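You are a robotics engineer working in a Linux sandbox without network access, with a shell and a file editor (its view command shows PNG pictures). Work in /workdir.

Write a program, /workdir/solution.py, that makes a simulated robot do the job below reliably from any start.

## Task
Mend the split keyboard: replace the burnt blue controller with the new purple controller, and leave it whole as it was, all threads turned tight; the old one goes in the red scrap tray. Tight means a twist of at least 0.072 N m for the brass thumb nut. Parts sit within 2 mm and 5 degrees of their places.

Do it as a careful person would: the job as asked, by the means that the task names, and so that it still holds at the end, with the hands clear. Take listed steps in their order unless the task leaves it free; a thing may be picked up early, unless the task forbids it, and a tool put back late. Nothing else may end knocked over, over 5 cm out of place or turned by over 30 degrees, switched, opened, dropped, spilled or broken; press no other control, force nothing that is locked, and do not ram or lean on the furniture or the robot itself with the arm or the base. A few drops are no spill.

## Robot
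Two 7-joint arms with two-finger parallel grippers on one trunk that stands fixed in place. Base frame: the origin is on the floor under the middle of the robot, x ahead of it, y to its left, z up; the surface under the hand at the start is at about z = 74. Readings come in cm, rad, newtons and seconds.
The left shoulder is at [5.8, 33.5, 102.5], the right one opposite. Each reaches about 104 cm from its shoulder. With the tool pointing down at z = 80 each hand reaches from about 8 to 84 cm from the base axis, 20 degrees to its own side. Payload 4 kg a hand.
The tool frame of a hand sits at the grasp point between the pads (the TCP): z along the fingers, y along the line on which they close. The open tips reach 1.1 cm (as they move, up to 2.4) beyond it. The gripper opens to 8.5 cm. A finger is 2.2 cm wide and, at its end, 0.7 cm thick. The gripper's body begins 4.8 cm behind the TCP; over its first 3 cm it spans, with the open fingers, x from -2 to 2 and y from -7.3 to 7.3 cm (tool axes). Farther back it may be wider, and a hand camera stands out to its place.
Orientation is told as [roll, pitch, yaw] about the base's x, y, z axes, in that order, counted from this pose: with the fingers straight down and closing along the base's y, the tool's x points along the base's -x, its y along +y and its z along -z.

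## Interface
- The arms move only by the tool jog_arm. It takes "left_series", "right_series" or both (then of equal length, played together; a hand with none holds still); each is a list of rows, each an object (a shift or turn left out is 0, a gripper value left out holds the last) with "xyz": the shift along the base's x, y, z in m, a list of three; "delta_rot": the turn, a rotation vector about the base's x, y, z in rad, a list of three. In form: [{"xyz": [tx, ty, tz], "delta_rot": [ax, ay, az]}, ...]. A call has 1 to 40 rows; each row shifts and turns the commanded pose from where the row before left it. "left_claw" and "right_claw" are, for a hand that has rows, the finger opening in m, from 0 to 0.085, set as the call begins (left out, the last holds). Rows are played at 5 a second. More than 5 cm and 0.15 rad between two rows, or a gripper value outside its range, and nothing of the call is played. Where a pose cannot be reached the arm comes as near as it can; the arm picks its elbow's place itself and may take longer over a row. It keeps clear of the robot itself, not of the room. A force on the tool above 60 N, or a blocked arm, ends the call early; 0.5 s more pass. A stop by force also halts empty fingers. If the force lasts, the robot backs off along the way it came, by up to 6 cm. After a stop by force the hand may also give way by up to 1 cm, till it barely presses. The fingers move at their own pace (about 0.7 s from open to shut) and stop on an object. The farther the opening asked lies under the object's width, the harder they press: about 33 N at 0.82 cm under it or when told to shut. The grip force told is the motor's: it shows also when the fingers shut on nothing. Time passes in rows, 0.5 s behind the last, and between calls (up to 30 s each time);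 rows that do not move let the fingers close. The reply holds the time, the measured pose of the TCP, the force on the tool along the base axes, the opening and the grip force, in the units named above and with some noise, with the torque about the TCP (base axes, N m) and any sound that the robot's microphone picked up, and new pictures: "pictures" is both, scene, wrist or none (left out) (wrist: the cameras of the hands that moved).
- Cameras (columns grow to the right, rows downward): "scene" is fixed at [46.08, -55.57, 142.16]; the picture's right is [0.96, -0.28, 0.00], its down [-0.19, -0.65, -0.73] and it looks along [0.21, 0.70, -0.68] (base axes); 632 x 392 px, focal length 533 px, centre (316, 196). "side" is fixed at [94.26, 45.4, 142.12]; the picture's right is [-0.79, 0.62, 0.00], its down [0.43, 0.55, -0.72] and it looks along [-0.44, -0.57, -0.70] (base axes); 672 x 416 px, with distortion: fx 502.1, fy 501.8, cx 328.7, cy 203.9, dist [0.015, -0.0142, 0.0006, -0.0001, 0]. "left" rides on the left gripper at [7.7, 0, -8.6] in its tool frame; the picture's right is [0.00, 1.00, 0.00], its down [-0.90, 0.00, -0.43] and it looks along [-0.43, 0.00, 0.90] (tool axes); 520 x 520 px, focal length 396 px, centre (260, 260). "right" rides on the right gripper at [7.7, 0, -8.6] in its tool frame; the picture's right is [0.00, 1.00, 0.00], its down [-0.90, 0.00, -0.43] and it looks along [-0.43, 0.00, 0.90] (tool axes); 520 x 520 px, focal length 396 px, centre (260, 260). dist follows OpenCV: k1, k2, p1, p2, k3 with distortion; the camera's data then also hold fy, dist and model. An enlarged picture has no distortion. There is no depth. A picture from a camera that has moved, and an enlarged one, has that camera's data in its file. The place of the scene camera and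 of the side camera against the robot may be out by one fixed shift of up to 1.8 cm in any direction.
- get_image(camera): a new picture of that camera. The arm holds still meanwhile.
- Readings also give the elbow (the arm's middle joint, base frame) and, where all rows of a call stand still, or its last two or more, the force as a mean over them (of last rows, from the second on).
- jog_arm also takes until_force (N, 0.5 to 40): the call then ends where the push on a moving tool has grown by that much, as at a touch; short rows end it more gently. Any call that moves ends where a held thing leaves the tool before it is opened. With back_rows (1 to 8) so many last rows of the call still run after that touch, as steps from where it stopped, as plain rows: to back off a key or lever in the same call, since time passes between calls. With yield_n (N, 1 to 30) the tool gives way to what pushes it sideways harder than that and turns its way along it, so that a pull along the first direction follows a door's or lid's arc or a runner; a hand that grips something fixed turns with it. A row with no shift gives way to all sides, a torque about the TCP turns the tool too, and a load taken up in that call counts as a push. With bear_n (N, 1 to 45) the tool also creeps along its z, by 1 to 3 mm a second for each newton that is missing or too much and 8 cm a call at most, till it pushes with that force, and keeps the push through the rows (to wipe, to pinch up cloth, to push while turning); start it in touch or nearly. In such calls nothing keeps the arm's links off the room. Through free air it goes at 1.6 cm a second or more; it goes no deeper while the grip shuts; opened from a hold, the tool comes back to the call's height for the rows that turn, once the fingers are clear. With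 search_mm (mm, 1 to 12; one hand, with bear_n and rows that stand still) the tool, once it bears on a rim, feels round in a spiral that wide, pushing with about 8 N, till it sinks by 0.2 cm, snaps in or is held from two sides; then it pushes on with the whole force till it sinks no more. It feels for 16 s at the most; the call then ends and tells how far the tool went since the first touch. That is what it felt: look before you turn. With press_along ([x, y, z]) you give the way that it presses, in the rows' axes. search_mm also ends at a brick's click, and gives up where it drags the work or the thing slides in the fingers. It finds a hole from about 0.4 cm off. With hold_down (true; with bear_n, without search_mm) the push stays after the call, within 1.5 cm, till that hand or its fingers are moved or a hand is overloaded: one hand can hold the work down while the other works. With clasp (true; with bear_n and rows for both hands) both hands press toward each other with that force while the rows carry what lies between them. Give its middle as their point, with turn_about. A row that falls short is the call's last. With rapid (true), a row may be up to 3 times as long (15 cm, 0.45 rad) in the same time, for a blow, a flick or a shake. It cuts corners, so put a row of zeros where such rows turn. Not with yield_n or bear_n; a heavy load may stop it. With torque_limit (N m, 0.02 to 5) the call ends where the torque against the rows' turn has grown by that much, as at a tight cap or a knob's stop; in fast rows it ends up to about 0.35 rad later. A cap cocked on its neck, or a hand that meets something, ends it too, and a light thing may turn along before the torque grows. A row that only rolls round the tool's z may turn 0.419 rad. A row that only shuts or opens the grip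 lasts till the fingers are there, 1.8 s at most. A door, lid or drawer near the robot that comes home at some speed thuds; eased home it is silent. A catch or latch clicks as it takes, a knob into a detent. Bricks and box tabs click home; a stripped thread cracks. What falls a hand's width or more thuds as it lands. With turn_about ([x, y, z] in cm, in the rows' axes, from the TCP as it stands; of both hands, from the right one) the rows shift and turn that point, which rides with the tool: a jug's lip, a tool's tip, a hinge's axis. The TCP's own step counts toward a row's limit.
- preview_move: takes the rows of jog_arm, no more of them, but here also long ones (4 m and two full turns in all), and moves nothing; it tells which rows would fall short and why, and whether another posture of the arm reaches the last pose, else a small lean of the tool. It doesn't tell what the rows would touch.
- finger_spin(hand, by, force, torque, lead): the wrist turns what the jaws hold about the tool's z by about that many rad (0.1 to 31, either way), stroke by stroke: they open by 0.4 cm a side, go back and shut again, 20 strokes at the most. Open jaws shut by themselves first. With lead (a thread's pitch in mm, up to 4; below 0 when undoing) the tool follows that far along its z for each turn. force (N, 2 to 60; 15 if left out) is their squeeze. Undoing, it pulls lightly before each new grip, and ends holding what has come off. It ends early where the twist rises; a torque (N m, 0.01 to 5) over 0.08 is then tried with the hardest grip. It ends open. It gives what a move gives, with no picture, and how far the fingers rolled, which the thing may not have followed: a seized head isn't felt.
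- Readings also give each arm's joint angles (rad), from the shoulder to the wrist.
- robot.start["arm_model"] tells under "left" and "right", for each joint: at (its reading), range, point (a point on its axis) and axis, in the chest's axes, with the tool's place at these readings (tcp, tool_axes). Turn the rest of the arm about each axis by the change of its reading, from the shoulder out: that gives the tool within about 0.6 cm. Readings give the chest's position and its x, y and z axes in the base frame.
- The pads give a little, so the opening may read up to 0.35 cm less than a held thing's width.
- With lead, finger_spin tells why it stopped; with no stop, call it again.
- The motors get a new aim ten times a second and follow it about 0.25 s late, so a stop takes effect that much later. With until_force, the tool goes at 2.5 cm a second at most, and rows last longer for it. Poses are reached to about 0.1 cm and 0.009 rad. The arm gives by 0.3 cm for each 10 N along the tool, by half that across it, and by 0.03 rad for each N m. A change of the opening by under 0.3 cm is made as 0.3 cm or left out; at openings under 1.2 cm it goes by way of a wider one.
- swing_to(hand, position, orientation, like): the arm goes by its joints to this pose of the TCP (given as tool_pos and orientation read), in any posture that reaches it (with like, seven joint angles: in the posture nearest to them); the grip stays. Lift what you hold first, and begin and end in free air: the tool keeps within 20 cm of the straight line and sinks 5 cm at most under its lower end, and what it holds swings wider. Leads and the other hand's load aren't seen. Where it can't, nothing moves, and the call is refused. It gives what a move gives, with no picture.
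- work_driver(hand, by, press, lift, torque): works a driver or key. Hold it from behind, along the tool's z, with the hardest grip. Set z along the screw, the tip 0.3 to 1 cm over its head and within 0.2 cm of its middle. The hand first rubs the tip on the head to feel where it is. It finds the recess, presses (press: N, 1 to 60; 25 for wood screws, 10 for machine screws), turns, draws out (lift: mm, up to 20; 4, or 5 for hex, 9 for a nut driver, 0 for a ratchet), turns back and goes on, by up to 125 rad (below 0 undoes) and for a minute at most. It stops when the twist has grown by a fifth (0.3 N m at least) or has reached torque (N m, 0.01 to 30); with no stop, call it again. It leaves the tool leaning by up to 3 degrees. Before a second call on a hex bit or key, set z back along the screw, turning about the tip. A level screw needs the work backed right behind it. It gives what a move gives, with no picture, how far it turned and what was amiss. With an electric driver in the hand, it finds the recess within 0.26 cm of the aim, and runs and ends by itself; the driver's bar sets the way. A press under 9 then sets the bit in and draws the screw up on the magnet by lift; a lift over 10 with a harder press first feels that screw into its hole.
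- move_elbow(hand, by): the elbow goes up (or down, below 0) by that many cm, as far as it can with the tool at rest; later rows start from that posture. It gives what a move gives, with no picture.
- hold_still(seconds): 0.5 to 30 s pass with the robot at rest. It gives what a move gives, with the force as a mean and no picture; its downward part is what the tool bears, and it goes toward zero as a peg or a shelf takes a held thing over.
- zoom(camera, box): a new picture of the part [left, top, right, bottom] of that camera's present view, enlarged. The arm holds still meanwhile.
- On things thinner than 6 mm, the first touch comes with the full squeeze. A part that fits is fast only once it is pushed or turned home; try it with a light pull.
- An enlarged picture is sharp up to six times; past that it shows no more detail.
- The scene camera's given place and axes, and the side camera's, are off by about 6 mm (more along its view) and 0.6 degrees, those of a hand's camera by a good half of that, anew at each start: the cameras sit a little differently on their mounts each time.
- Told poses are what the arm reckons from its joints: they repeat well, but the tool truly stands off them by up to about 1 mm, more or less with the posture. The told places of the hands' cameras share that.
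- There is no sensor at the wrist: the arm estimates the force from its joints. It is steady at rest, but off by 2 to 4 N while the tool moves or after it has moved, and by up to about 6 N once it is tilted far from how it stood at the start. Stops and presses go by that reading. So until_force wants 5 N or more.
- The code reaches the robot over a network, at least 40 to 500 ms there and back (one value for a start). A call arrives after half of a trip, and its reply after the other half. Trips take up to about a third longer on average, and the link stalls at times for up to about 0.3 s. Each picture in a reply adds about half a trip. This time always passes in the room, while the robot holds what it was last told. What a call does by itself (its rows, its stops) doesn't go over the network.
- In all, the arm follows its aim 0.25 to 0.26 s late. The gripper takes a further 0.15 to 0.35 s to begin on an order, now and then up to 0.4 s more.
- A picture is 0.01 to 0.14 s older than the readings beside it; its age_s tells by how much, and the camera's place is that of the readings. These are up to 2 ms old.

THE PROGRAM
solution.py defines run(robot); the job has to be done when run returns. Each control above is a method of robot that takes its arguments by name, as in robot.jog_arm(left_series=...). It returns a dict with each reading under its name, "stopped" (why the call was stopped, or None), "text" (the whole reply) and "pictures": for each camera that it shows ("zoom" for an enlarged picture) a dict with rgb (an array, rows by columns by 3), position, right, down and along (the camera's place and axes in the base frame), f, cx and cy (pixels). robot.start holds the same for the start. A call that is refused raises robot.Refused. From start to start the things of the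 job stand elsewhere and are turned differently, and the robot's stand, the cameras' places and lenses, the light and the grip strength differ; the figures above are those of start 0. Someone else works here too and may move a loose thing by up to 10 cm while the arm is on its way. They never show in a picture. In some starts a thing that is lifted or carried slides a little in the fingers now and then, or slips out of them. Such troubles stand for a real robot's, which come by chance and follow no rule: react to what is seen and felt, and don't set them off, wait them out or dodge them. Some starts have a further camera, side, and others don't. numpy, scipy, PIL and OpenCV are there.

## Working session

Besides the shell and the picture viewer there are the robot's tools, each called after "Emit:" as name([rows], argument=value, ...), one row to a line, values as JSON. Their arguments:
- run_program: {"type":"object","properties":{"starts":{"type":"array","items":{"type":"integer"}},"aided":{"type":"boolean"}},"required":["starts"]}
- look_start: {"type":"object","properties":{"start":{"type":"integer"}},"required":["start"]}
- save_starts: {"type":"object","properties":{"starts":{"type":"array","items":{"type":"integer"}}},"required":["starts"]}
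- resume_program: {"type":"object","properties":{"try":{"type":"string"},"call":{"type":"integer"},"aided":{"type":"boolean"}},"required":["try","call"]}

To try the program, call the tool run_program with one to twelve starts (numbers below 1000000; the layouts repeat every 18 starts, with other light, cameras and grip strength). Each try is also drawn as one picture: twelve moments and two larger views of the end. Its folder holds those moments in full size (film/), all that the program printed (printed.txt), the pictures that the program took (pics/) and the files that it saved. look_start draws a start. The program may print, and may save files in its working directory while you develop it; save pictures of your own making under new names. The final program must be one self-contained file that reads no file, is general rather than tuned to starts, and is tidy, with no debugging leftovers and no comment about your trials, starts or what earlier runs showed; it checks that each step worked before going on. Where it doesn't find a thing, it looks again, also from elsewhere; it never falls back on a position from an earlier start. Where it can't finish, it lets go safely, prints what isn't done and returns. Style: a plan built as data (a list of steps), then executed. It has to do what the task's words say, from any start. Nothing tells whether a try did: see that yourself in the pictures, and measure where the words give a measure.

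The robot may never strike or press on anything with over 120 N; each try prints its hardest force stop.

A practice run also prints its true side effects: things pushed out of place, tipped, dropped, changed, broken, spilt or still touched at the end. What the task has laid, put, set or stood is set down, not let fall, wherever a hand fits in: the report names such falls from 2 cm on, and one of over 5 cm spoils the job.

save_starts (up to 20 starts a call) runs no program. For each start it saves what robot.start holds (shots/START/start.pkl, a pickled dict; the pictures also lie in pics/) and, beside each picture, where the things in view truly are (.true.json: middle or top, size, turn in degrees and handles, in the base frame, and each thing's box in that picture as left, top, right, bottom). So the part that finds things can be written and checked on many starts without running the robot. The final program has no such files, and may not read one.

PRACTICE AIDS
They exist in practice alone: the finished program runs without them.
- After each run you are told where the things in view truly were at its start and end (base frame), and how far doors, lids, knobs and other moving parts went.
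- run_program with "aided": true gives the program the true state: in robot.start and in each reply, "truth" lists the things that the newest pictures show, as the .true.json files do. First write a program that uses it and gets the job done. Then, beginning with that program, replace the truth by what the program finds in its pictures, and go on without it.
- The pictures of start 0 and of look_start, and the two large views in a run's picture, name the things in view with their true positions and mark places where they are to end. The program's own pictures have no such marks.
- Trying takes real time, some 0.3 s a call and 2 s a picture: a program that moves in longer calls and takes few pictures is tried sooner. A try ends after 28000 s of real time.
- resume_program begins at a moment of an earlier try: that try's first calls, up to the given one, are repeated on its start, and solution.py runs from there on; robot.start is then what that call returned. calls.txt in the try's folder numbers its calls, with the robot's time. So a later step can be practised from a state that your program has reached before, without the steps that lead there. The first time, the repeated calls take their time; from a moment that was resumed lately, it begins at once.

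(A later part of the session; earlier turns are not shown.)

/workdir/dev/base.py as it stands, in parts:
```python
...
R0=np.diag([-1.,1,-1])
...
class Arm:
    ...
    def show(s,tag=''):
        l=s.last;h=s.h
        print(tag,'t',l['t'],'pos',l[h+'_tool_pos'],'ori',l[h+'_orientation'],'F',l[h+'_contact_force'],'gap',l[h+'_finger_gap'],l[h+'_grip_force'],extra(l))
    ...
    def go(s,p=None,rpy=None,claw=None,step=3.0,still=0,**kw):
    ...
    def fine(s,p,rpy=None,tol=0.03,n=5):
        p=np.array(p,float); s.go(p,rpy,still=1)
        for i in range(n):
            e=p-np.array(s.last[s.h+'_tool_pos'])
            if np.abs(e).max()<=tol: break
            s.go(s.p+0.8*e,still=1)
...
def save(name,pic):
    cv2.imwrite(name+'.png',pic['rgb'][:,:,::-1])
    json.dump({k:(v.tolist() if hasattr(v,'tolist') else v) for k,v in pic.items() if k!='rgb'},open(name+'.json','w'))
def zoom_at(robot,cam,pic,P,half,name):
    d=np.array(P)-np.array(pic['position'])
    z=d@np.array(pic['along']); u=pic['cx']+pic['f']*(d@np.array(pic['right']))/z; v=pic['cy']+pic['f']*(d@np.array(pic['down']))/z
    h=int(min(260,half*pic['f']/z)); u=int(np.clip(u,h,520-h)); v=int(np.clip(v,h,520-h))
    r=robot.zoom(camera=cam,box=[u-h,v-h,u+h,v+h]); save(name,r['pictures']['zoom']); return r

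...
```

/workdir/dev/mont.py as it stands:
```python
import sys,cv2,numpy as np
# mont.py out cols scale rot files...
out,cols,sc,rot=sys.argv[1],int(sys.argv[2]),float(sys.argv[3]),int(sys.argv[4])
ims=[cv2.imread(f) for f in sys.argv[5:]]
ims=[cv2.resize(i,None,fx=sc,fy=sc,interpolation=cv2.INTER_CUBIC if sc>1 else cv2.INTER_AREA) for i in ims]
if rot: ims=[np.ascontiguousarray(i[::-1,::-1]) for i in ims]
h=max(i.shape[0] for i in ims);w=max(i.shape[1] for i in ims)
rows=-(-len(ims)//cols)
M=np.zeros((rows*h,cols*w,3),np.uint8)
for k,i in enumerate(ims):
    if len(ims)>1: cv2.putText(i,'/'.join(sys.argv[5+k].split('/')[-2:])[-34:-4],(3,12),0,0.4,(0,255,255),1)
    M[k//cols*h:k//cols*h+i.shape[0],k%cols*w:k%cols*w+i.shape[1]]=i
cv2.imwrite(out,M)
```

View /tmp/m.png

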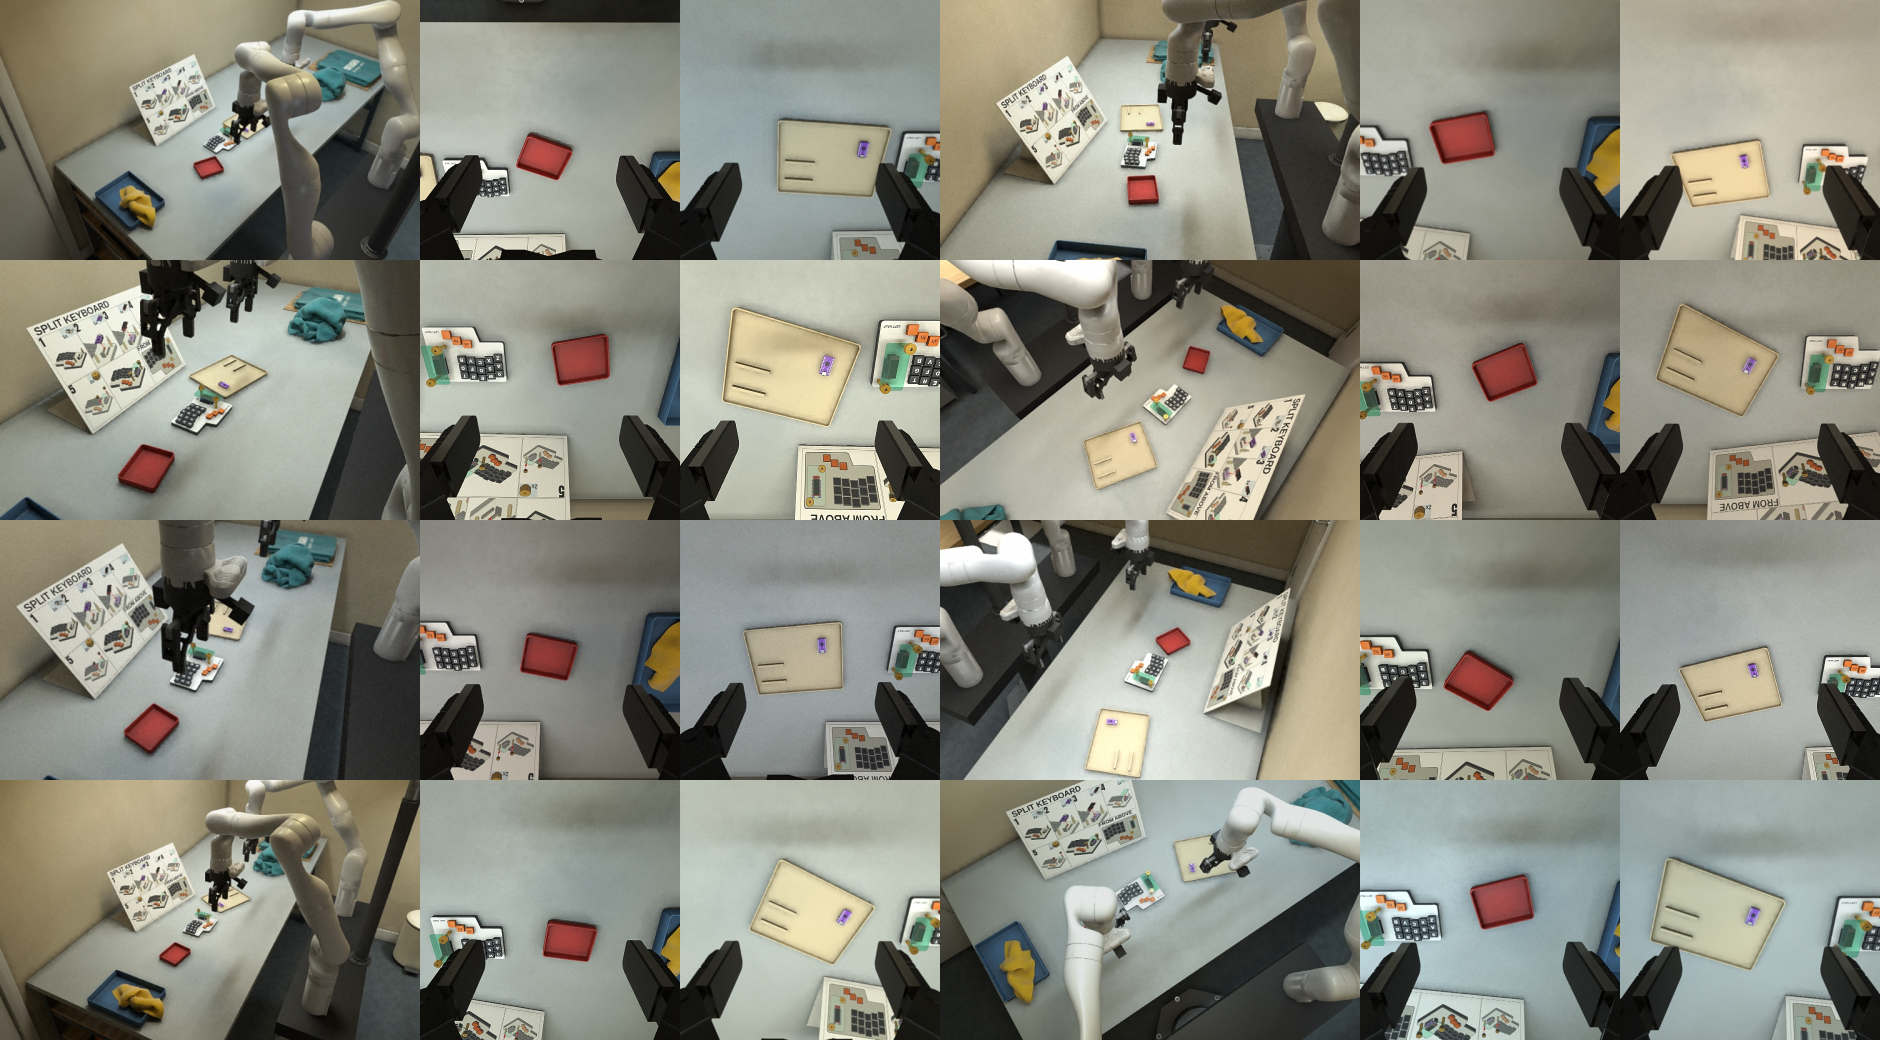

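```bash
cd /workdir; cat dev/base.py > solution.py; cat >> solution.py <<'E'
import builtins
LOG=open('log.txt','w')
def print(*a): builtins.print(*a,file=LOG,flush=True)
STATE={}
def track(r,tag):
    for t in r.get('truth',[]):
        if 'centre' not in t: continue
        k=t['name']
        if 'nut' in k:
            old=STATE.setdefault(k,[])
            if not any(np.linalg.norm(np.array(t['centre'])-o)<0.15 for o in old): old.append(np.array(t['centre'])); print(tag,r.get('t'),k,t['centre'])
            continue
        if k not in STATE or np.linalg.norm(np.array(t['centre'])-STATE[k]['centre'])>0.15 or abs(t.get('yaw',0)-STATE[k].get('yaw',0))>1:
            print(tag,r.get('t'),k,t['centre'],t.get('yaw'),t.get('tilt'))
        STATE[k]=t
def zoom(robot,a,P,half,name):
    R=Rot.from_euler('xyz',a.last['right_orientation']).as_matrix()@R0
    pic=dict(position=np.array(a.last['right_tool_pos'])+R@[7.7,0,-8.6],right=R@[0,1,0],down=R@[-.902,0,-.431],along=R@[-.431,0,.902],f=396.5,cx=260,cy=260)
    r=zoom_at(robot,'right',pic,P,half,name); track(r,name)
    json.dump({'truth':r['truth'],'pos':a.last['right_tool_pos'],'ori':a.last['right_orientation']},open(name+'_pose.json','w'))
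def wide(robot,a,name):
    r=robot.get_image(camera='right'); save(name,r['pictures']['right']); track(r,name)
    json.dump({'truth':r['truth'],'pos':a.last['right_tool_pos'],'ori':a.last['right_orientation']},open(name+'_pose.json','w'))
def run(robot):
    track(robot.start,'start')
    a=Arm(robot,'right'); b=Arm(robot,'left')
    b.go([28,48,108]); b.show('left')
    a.go([50,-12,106],still=1); wide(robot,a,'s0')
    a.go([48,10,106],still=1); a.show(); wide(robot,a,'s1')
    def kb(): 
        g=STATE['green acrylic guard']; return np.array(g['centre'])*[1,1,0]
    for i,(off,yaw) in enumerate([((-2,0,92),0),((0,0,84),0),((0,0,84),-1.57),((0,0,84),-3.1),((0,0,91),-3.1)]):
        a.go(kb()+off,[0,0,yaw],still=1); a.show('cal'); zoom(robot,a,kb()+[0,0,78.5],5.2,f'k{i}')
    a.go(kb()+[0,0,86],[0,0,-1.57]); a.go(kb()+[-3.2,1.3,82.2],[0,0,0],claw=0.0); a.go(kb()+[-3.2,1.3,80.5],step=0.07,until_force=5); a.show('touch')
    a.go(kb()+[0,0,85],claw=8.5); wide(robot,a,'kw')
    def N(): 
        g=STATE['new purple controller']; return np.array(g['centre'])*[1,1,0],np.radians(g['yaw']+90)
    n,yaw=N(); a.go(n+[0,0,92],still=1); wide(robot,a,'t0')
    n,yaw=N(); a.go(n+[0,0,83],[0,0,yaw],claw=2.9,still=1); a.show('over'); zoom(robot,a,n+[0,0,75],2.4,'n0')
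    n,yaw=N(); a.fine(n+[0,0,77.25],[0,0,yaw],n=2); a.go(claw=0.9,still=4); a.show('grip'); zoom(robot,a,a.p+[0,0,-2.2],2.4,'n1')
    for i in range(3):
        a.go(n+[0,0,83]); a.go(kb()+[0,0,83]); a.go(n+[0,0,83],still=1); a.show('carry'); zoom(robot,a,a.p+[0,0,-2.2],2.4,f'n{i+2}')
    a.go(n+[0,0,78]); a.go(n+[0,0,76.5],step=0.1,until_force=5); a.go(claw=2.9,still=4); a.go(n+[0,0,90],claw=2.9)
    S=np.array(STATE['red scrap tray']['centre'])*[1,1,0]
    a.go(S+[-10,-10,92],[0,-0.3,0.7],still=1); a.show('scrap'); wide(robot,a,'r0')
    a.go([50,-12,106],[0,0,0],claw=8.5,still=1); wide(robot,a,'s2')
E
```

```text
(no output)
```

Emit:
run_program(starts=[1,2,7,12,14,15,22,27], aided=true)

```text
start 1: the program ran to its end; ended at 71 s after 49 calls; force stops 0; side effects: none; picture: runs/013_start1/film.png
truly, at the start (base frame, cm): green acrylic guard middle [70.2, -10.2, 77.6], turned -90.0 degrees; new purple controller middle [67.1, -19.8, 75.0], turned -94.0 degrees; red display module middle [70.4, -10.2, 76.8], turned -90.0 degrees; brass thumb nut middle [73.4, -11.5, 78.3], turned -90.0 degrees; brass thumb nut middle [67.0, -8.9, 78.3], turned -90.0 degrees; burnt blue controller middle [71.0, -10.2, 75.9], turned -90.0 degrees; scrap top [62.6, 11.7, 74.4], turned -112.0 degrees; beige spares tray middle [70.1, -26.1, 74.6], turned -94.0 degrees; red scrap tray middle [62.6, 11.7, 75.1], turned -112.0 degrees; split keyboard half middle [69.0, -5.0, 76.3], turned -90.0 degrees
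truly, at the end (base frame, cm): green acrylic guard middle [70.2, -10.2, 77.6], turned -90.0 degrees; new purple controller middle [67.0, -19.8, 75.0], turned -94.0 degrees; red display module middle [70.4, -10.2, 76.8], turned -90.0 degrees; brass thumb nut middle [73.4, -11.5, 78.3], turned -90.0 degrees; brass thumb nut middle [67.0, -8.9, 78.3], turned -90.0 degrees; burnt blue controller middle [71.0, -10.2, 75.9], turned -90.0 degrees; scrap top [62.6, 11.7, 74.4], turned -112.0 degrees; split keyboard half middle [69.0, -5.0, 76.3], turned -90.0 degrees; beige spares tray middle [70.1, -26.1, 74.6], turned -94.0 degrees; red scrap tray middle [62.6, 11.7, 75.1], turned -112.0 degrees

start 2: the program ran to its end; ended at 75 s after 47 calls; force stops 0; side effects: none; picture: runs/013_start2/film.png
truly, at the start (base frame, cm): green acrylic guard middle [55.2, -0.2, 77.6], turned -90.0 degrees; new purple controller middle [55.8, -10.7, 75.0], turned -106.0 degrees; red display module middle [55.4, -0.2, 76.8], turned -90.0 degrees; brass thumb nut middle [58.4, -1.5, 78.3], turned -90.0 degrees; brass thumb nut middle [52.0, 1.1, 78.3], turned -90.0 degrees; burnt blue controller middle [56.0, -0.2, 75.9], turned -90.0 degrees; scrap top [54.9, 28.0, 74.4], turned -80.0 degrees; beige spares tray middle [57.4, -17.4, 74.6], turned -106.0 degrees; split keyboard half middle [54.0, 5.0, 76.3], turned -90.0 degrees; red scrap tray middle [54.9, 28.0, 75.1], turned -80.0 degrees; split keyboard leaflet middle [83.6, 4.8, 87.3], turned -92.0 degrees; yellow duster middle [54.3, 55.6, 76.7], its own corners [[56.1, 51.4, 74.5], [65.8, 55.3, 74.5], [58.3, 49.2, 74.5], [43.0, 56.2, 74.1]], 25% lying open
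truly, at the end (base frame, cm): green acrylic guard middle [55.2, -0.2, 77.6], turned -90.0 degrees; new purple controller middle [55.8, -10.7, 75.0], turned -106.0 degrees; red display module middle [55.4, -0.2, 76.8], turned -90.0 degrees; brass thumb nut middle [58.4, -1.5, 78.3], turned -90.0 degrees; brass thumb nut middle [52.0, 1.1, 78.3], turned -90.0 degrees; burnt blue controller middle [56.0, -0.2, 75.9], turned -90.0 degrees; scrap top [54.9, 28.0, 74.4], turned -80.0 degrees; beige spares tray middle [57.4, -17.4, 74.6], turned -106.0 degrees; split keyboard half middle [54.0, 5.0, 76.3], turned -90.0 degrees; yellow duster middle [54.3, 55.6, 76.7], its own corners [[56.1, 51.4, 74.5], [65.8, 55.3, 74.5], [58.3, 49.2, 74.5], [43.0, 56.2, 74.1]], 25% lying open; split keyboard leaflet middle [83.6, 4.8, 87.3], turned -92.0 degrees

start 7: the program ran to its end; ended at 69 s after 49 calls; force stops 0; side effects: none; picture: runs/013_start7/film.png
truly, at the start (base frame, cm): green acrylic guard middle [65.2, 4.8, 77.6], turned -90.0 degrees; new purple controller middle [62.7, -10.4, 75.0], turned -117.0 degrees; red display module middle [65.4, 4.8, 76.8], turned -90.0 degrees; brass thumb nut middle [68.4, 3.5, 78.3], turned -90.0 degrees; brass thumb nut middle [62.0, 6.1, 78.3], turned -90.0 degrees; burnt blue controller middle [66.0, 4.8, 75.9], turned -90.0 degrees; scrap top [64.5, 32.7, 74.4], turned -99.0 degrees; beige spares tray middle [63.1, -17.4, 74.6], turned -117.0 degrees; red scrap tray middle [64.5, 32.7, 75.1], turned -99.0 degrees; split keyboard half middle [64.0, 10.0, 76.3], turned -90.0 degrees
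truly, at the end (base frame, cm): green acrylic guard middle [65.2, 4.8, 77.6], turned -90.0 degrees; new purple controller middle [62.7, -10.4, 75.0], turned -117.0 degrees; red display module middle [65.4, 4.8, 76.8], turned -90.0 degrees; brass thumb nut middle [68.4, 3.5, 78.3], turned -90.0 degrees; brass thumb nut middle [62.0, 6.1, 78.3], turned -90.0 degrees; burnt blue controller middle [66.0, 4.8, 75.9], turned -90.0 degrees; scrap top [64.5, 32.7, 74.4], turned -99.0 degrees; beige spares tray middle [63.1, -17.4, 74.6], turned -117.0 degrees; split keyboard half middle [64.0, 10.0, 76.3], turned -90.0 degrees

start 12: the program ran to its end; ended at 86 s after 49 calls; force stops 0; side effects: none; picture: runs/013_start12/film.png
truly, at the start (base frame, cm): green acrylic guard middle [55.2, -10.2, 77.6], turned -90.0 degrees; new purple controller middle [54.4, -23.7, 75.0], turned -118.0 degrees; red display module middle [55.4, -10.2, 76.8], turned -90.0 degrees; brass thumb nut middle [58.4, -11.5, 78.3], turned -90.0 degrees; brass thumb nut middle [52.0, -8.9, 78.3], turned -90.0 degrees; burnt blue controller middle [56.0, -10.2, 75.9], turned -90.0 degrees; scrap top [50.5, 17.6, 74.4], turned -67.0 degrees; red scrap tray middle [50.5, 17.6, 75.1], turned -67.0 degrees; beige spares tray middle [54.7, -30.6, 74.6], turned -118.0 degrees; split keyboard half middle [54.0, -5.0, 76.3], turned -90.0 degrees; split keyboard leaflet middle [84.1, -11.7, 87.3], turned -82.0 degrees; yellow duster middle [54.3, 45.7, 76.7], its own corners [[56.0, 41.5, 74.5], [65.8, 45.3, 74.5], [58.3, 39.2, 74.5], [43.0, 46.3, 74.1]], 25% lying open
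truly, at the end (base frame, cm): green acrylic guard middle [55.2, -10.2, 77.6], turned -90.0 degrees; new purple controller middle [54.3, -23.7, 75.0], turned -118.0 degrees; red display module middle [55.4, -10.2, 76.8], turned -90.0 degrees; brass thumb nut middle [58.4, -11.5, 78.3], turned -90.0 degrees; brass thumb nut middle [52.0, -8.9, 78.3], turned -90.0 degrees; burnt blue controller middle [56.0, -10.2, 75.9], turned -90.0 degrees; scrap top [50.5, 17.6, 74.4], turned -67.0 degrees; split keyboard half middle [54.0, -5.0, 76.3], turned -90.0 degrees; beige spares tray middle [54.7, -30.6, 74.6], turned -118.0 degrees; split keyboard leaflet middle [84.1, -11.7, 87.3], turned -82.0 degrees; yellow duster middle [54.3, 45.7, 76.7], its own corners [[56.0, 41.5, 74.5], [65.8, 45.3, 74.5], [58.3, 39.2, 74.5], [43.0, 46.3, 74.1]], 25% lying open; red scrap tray middle [50.5, 17.6, 75.1], turned -67.0 degrees; blue cloth basket middle [58.0, 46.0, 75.7], turned -90.0 degrees

start 14: the program ran to its end; ended at 80 s after 49 calls; force stops 0; side effects: none; picture: runs/013_start14/film.png
truly, at the start (base frame, cm): green acrylic guard middle [65.2, -10.2, 77.6], turned -90.0 degrees; new purple controller middle [61.9, -28.6, 75.0], turned -75.0 degrees; red display module middle [65.4, -10.2, 76.8], turned -90.0 degrees; brass thumb nut middle [68.4, -11.5, 78.3], turned -90.0 degrees; brass thumb nut middle [62.0, -8.9, 78.3], turned -90.0 degrees; burnt blue controller middle [66.0, -10.2, 75.9], turned -90.0 degrees; scrap top [67.9, 11.8, 74.4], turned -124.0 degrees; red scrap tray middle [67.9, 11.8, 75.1], turned -124.0 degrees; split keyboard half middle [64.0, -5.0, 76.3], turned -90.0 degrees; beige spares tray middle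 [66.8, -33.5, 74.6], turned -75.0 degrees; yellow duster middle [64.3, 45.7, 76.7], its own corners [[66.0, 41.5, 74.5], [75.8, 45.3, 74.5], [68.3, 39.2, 74.5], [53.0, 46.3, 74.1]], 25% lying open; blue cloth basket middle [68.0, 46.0, 75.7], turned -90.0 degrees
truly, at the end (base frame, cm): green acrylic guard middle [65.2, -10.2, 77.6], turned -90.0 degrees; new purple controller middle [62.1, -28.6, 75.0], turned -75.0 degrees; red display module middle [65.4, -10.2, 76.8], turned -90.0 degrees; brass thumb nut middle [68.4, -11.5, 78.3], turned -90.0 degrees; brass thumb nut middle [62.0, -8.9, 78.3], turned -90.0 degrees; burnt blue controller middle [66.0, -10.2, 75.9], turned -90.0 degrees; scrap top [67.9, 11.8, 74.4], turned -124.0 degrees; split keyboard half middle [64.0, -5.0, 76.3], turned -90.0 degrees; beige spares tray middle [66.8, -33.5, 74.6], turned -75.0 degrees; red scrap tray middle [67.9, 11.8, 75.1], turned -124.0 degrees

start 15: the program ran to its end; ended at 79 s after 49 calls; force stops 0; side effects: none; picture: runs/013_start15/film.png
truly, at the start (base frame, cm): green acrylic guard middle [65.2, -10.2, 77.6], turned -90.0 degrees; new purple controller middle [62.1, -27.5, 75.0], turned -111.0 degrees; red display module middle [65.4, -10.2, 76.8], turned -90.0 degrees; brass thumb nut middle [68.4, -11.5, 78.3], turned -90.0 degrees; brass thumb nut middle [62.0, -8.9, 78.3], turned -90.0 degrees; burnt blue controller middle [66.0, -10.2, 75.9], turned -90.0 degrees; scrap top [60.9, 15.5, 74.4], turned -76.0 degrees; beige spares tray middle [63.2, -34.4, 74.6], turned -111.0 degrees; red scrap tray middle [60.9, 15.5, 75.1], turned -76.0 degrees; split keyboard half middle [64.0, -5.0, 76.3], turned -90.0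 degrees; yellow duster middle [64.3, 45.6, 76.7], its own corners [[66.1, 41.4, 74.5], [75.8, 45.3, 74.5], [68.3, 39.2, 74.5], [53.0, 46.2, 74.1]], 25% lying open
truly, at the end (base frame, cm): green acrylic guard middle [65.2, -10.2, 77.6], turned -90.0 degrees; new purple controller middle [66.2, -22.9, 74.4], turned -126.0 degrees; red display module middle [65.4, -10.2, 76.8], turned -90.0 degrees; brass thumb nut middle [68.4, -11.5, 78.3], turned -90.0 degrees; brass thumb nut middle [62.0, -8.9, 78.3], turned -90.0 degrees; burnt blue controller middle [66.0, -10.2, 75.9], turned -90.0 degrees; scrap top [60.9, 15.5, 74.4], turned -76.0 degrees; split keyboard half middle [64.0, -5.0, 76.3], turned -90.0 degrees; beige spares tray middle [63.2, -34.4, 74.6], turned -111.0 degrees; red scrap tray middle [60.9, 15.5, 75.1], turned -76.0 degrees

start 22: the program ran to its end; ended at 77 s after 49 calls; force stops 0; side effects: none; picture: runs/013_start22/film.png
truly, at the start (base frame, cm): green acrylic guard middle [60.2, -5.2, 77.6], turned -90.0 degrees; new purple controller middle [57.6, -22.9, 75.0], turned -85.0 degrees; red display module middle [60.4, -5.2, 76.8], turned -90.0 degrees; brass thumb nut middle [63.4, -6.5, 78.3], turned -90.0 degrees; brass thumb nut middle [57.0, -3.9, 78.3], turned -90.0 degrees; burnt blue controller middle [61.0, -5.2, 75.9], turned -90.0 degrees; scrap top [61.2, 22.8, 74.4], turned -102.0 degrees; beige spares tray middle [61.6, -28.5, 74.6], turned -85.0 degrees; split keyboard half middle [59.0, 0.0, 76.3], turned -90.0 degrees; red scrap tray middle [61.2, 22.8, 75.1], turned -102.0 degrees
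truly, at the end (base frame, cm): green acrylic guard middle [60.2, -5.2, 77.6], turned -90.0 degrees; new purple controller middle [57.6, -22.9, 75.0], turned -85.0 degrees; red display module middle [60.4, -5.2, 76.8], turned -90.0 degrees; brass thumb nut middle [63.4, -6.5, 78.3], turned -90.0 degrees; brass thumb nut middle [57.0, -3.9, 78.3], turned -90.0 degrees; burnt blue controller middle [61.0, -5.2, 75.9], turned -90.0 degrees; scrap top [61.2, 22.8, 74.4], turned -102.0 degrees; split keyboard half middle [59.0, 0.0, 76.3], turned -90.0 degrees; beige spares tray middle [61.6, -28.5, 74.6], turned -85.0 degrees; yellow duster middle [59.3, 50.7, 76.7], its own corners [[61.0, 46.5, 74.5], [70.8, 50.3, 74.5], [63.3, 44.2, 74.5], [48.0, 51.3, 74.1]], 25% lying open

start 27: the program ran to its end; ended at 77 s after 49 calls; force stops 0; side effects: none; picture: runs/013_start27/film.png
truly, at the start (base frame, cm): green acrylic guard middle [65.2, -0.2, 77.6], turned -90.0 degrees; new purple controller middle [62.7, -15.9, 75.0], turned -80.0 degrees; red display module middle [65.4, -0.2, 76.8], turned -90.0 degrees; brass thumb nut middle [68.4, -1.5, 78.3], turned -90.0 degrees; brass thumb nut middle [62.0, 1.1, 78.3], turned -90.0 degrees; burnt blue controller middle [66.0, -0.2, 75.9], turned -90.0 degrees; scrap top [60.7, 23.8, 74.4], turned -79.0 degrees; red scrap tray middle [60.7, 23.8, 75.1], turned -79.0 degrees; beige spares tray middle [67.1, -21.2, 74.6], turned -80.0 degrees; split keyboard half middle [64.0, 5.0, 76.3], turned -90.0 degrees; yellow duster middle [64.3, 55.7, 76.7], its own corners [[66.0, 51.5, 74.5], [75.8, 55.3, 74.5], [68.3, 49.2, 74.5], [53.0, 56.3, 74.1]], 25% lying open
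truly, at the end (base frame, cm): green acrylic guard middle [65.2, -0.2, 77.6], turned -90.0 degrees; new purple controller middle [62.6, -15.9, 75.0], turned -80.0 degrees; red display module middle [65.4, -0.2, 76.8], turned -90.0 degrees; brass thumb nut middle [68.4, -1.5, 78.3], turned -90.0 degrees; brass thumb nut middle [62.0, 1.1, 78.3], turned -90.0 degrees; burnt blue controller middle [66.0, -0.2, 75.9], turned -90.0 degrees; scrap top [60.7, 23.8, 74.4], turned -79.0 degrees; beige spares tray middle [67.2, -21.2, 74.6], turned -80.0 degrees; split keyboard half middle [64.0, 5.0, 76.3], turned -90.0 degrees
```

```bash
cd /workdir/runs; for d in 01[3-9]* 020*; do echo == $d; grep -E "^(touch|carry|grip|scrap)|out of reach" $d/log.txt | cut -c1-170 | sed 's/ori.*gap/gap/' | tr '\n' ';' ; echo; grep -vE "^(start|touch|carry|grip|scrap|cal|over|left| t )|leaflet|duster|basket|towel|shirt" $d/log.txt | cut -c1-120| tr '\n' ';'; echo; done
```

```text
== 013_start1
touch t 34.1 pos [67.01, -8.97, 81.3] gap 0.0 22.0 stopped in row 21 (right hand): FORCE;grip t 45.4 pos [67.08, -19.88, 77.3] gap 1.78 19.3 ;carry t 49.9 pos [67.06, -19.79, 82.99] gap 1.78 18.9 ;carry t 54.1 pos [67.07, -19.78, 83.0] gap 1.78 19.2 ;carry t 58.2 pos [67.1, -19.8, 82.96] gap 1.78 19.3 ;scrap t 68.5 pos [52.64, 1.72, 91.99] gap 2.9 0.1 ;
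n2 None new purple controller [67.0, -19.7, 80.6] -94.0 0;r0 None new purple controller [67.0, -19.8, 75.0] -94.0 0;
== 013_start12
touch t 37.9 pos [52.02, -8.88, 81.28] gap 0.0 33.9 stopped in row 17 (right hand): FORCE;grip t 51.5 pos [54.36, -23.75, 77.19] gap 1.78 37.3 ;carry t 57.4 pos [54.39, -23.72, 83.01] gap 1.78 37.6 ;carry t 63.0 pos [54.39, -23.7, 83.04] gap 1.78 37.7 ;carry t 68.7 pos [54.38, -23.65, 83.02] gap 1.78 37.8 ;scrap t 82.0 pos [40.4, 7.62, 92.06] gap 2.9 0.1 ;
n2 None new purple controller [54.3, -23.7, 80.8] -118.0 0;r0 None new purple controller [54.3, -23.7, 75.0] -118.0 0;
== 013_start14
touch t 34.1 pos [61.94, -8.86, 81.2] gap 0.0 24.5 stopped in row 19 (right hand): FORCE;grip t 46.0 pos [61.8, -28.67, 77.27] gap 1.78 29.6 ;carry t 51.8 pos [61.91, -28.65, 82.96] gap 1.78 29.6 ;carry t 59.0 pos [61.97, -28.57, 82.96] gap 1.78 30.0 ;carry t 65.5 pos [61.91, -28.67, 83.03] gap 1.78 30.2 ;scrap t 77.0 pos [57.93, 1.74, 91.92] gap 2.87 0.2 ;
n2 None new purple controller [62.0, -28.6, 80.7] -76.0 0;n4 None new purple controller [62.0, -28.6, 80.8] -75.0 0;r0 None new purple controller [62.1, -28.6, 75.0] -75.0 0;
== 013_start15
touch t 34.5 pos [61.98, -8.87, 81.29] gap 0.0 17.8 stopped in row 19 (right hand): FORCE;grip t 46.9 pos [62.12, -27.42, 77.26] gap 1.8 24.4 ;carry t 52.6 pos [62.1, -27.48, 82.99] gap 1.8 23.5 ;carry t 57.9 pos [62.07, -27.51, 82.99] gap 1.8 24.8 ;carry t 63.0 pos [62.59, -24.5, 83.03] gap 0.92 0.1 stopped in row 6 (right hand): the held thing left the tool; the command;scrap t 75.9 pos [50.85, 5.53, 92.09] gap 2.93 0.0 ;
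n2 None new purple controller [62.1, -27.5, 80.7] -111.0 0;n4 None new purple controller [66.2, -22.9, 74.4] -126.0 173;
== 013_start2
touch t 33.9 pos [51.93, 1.15, 81.29] gap 0.0 25.6 stopped in row 17 (right hand): FORCE;grip t 44.5 pos [55.79, -10.71, 77.23] gap 1.79 25.7 ;carry t 49.7 pos [55.78, -10.69, 83.03] gap 1.79 25.8 ;carry t 54.5 pos [55.82, -10.69, 82.99] gap 1.79 26.0 ;carry t 59.2 pos [55.85, -10.7, 82.99] gap 1.79 25.7 ;scrap t 70.9 pos [44.82, 18.05, 92.02] gap 2.91 0.1 ;
n2 None new purple controller [55.7, -10.7, 80.7] -106.0 0;r0 None new purple controller [55.8, -10.7, 75.0] -106.0 0;
== 013_start22
touch t 33.5 pos [57.01, -3.89, 81.26] gap 0.0 24.0 stopped in row 19 (right hand): FORCE;grip t 45.9 pos [57.65, -22.85, 77.25] gap 1.81 34.2 ;carry t 51.5 pos [57.56, -22.95, 82.99] gap 1.81 34.6 ;carry t 57.0 pos [57.58, -22.97, 83.02] gap 1.81 34.7 ;carry t 62.2 pos [57.61, -22.95, 83.05] gap 1.81 34.7 ;scrap t 73.5 pos [51.24, 12.84, 91.88] gap 2.89 0.1 ;
n2 None new purple controller [57.5, -22.9, 80.7] -85.0 0;r0 None new purple controller [57.6, -22.9, 75.0] -85.0 0;
== 013_start27
touch t 31.9 pos [61.95, 1.09, 81.38] gap 0.0 34.9 stopped in row 17 (right hand): FORCE;grip t 44.4 pos [62.77, -15.88, 77.25] gap 1.8 33.3 ;carry t 50.2 pos [62.72, -15.97, 83.06] gap 1.8 34.1 ;carry t 55.8 pos [62.71, -16.01, 83.04] gap 1.8 33.7 ;carry t 61.3 pos [62.67, -15.98, 83.05] gap 1.8 34.0 ;scrap t 73.0 pos [50.76, 13.77, 91.97] gap 2.92 0.1 ;
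n2 None new purple controller [62.6, -16.0, 80.7] -80.0 0;r0 None new purple controller [62.6, -15.9, 75.0] -80.0 0;
== 013_start7
touch t 29.3 pos [62.01, 6.12, 81.22] gap 0.0 21.7 stopped in row 19 (right hand): FORCE;grip t 39.5 pos [62.67, -10.37, 77.24] gap 1.8 22.6 ;carry t 44.5 pos [62.68, -10.38, 83.04] gap 1.8 22.2 ;carry t 49.2 pos [62.66, -10.36, 82.99] gap 1.8 22.3 ;carry t 54.0 pos [62.65, -10.39, 82.99] gap 1.8 21.8 ;scrap t 65.5 pos [54.46, 22.74, 92.04] gap 2.92 0.1 ;
n2 None new purple controller [62.7, -10.4, 80.8] -117.0 0;r0 None new purple controller [62.7, -10.4, 75.0] -117.0 0;
== 020*

grep: 020*/log.txt: No such file or directory
grep: 020*/log.txt: No such file or directory
```

```bash
cd /workdir/runs; python3 ../dev/mont.py /tmp/m.png 6 0.55 1 013_start{1,2,12,14,15,27}/k1.png 013_start{1,2,12,14,15,27}/n2.png 013_start{1,2,12,14,15,27}/s0.png
```

```text
(no output)
```

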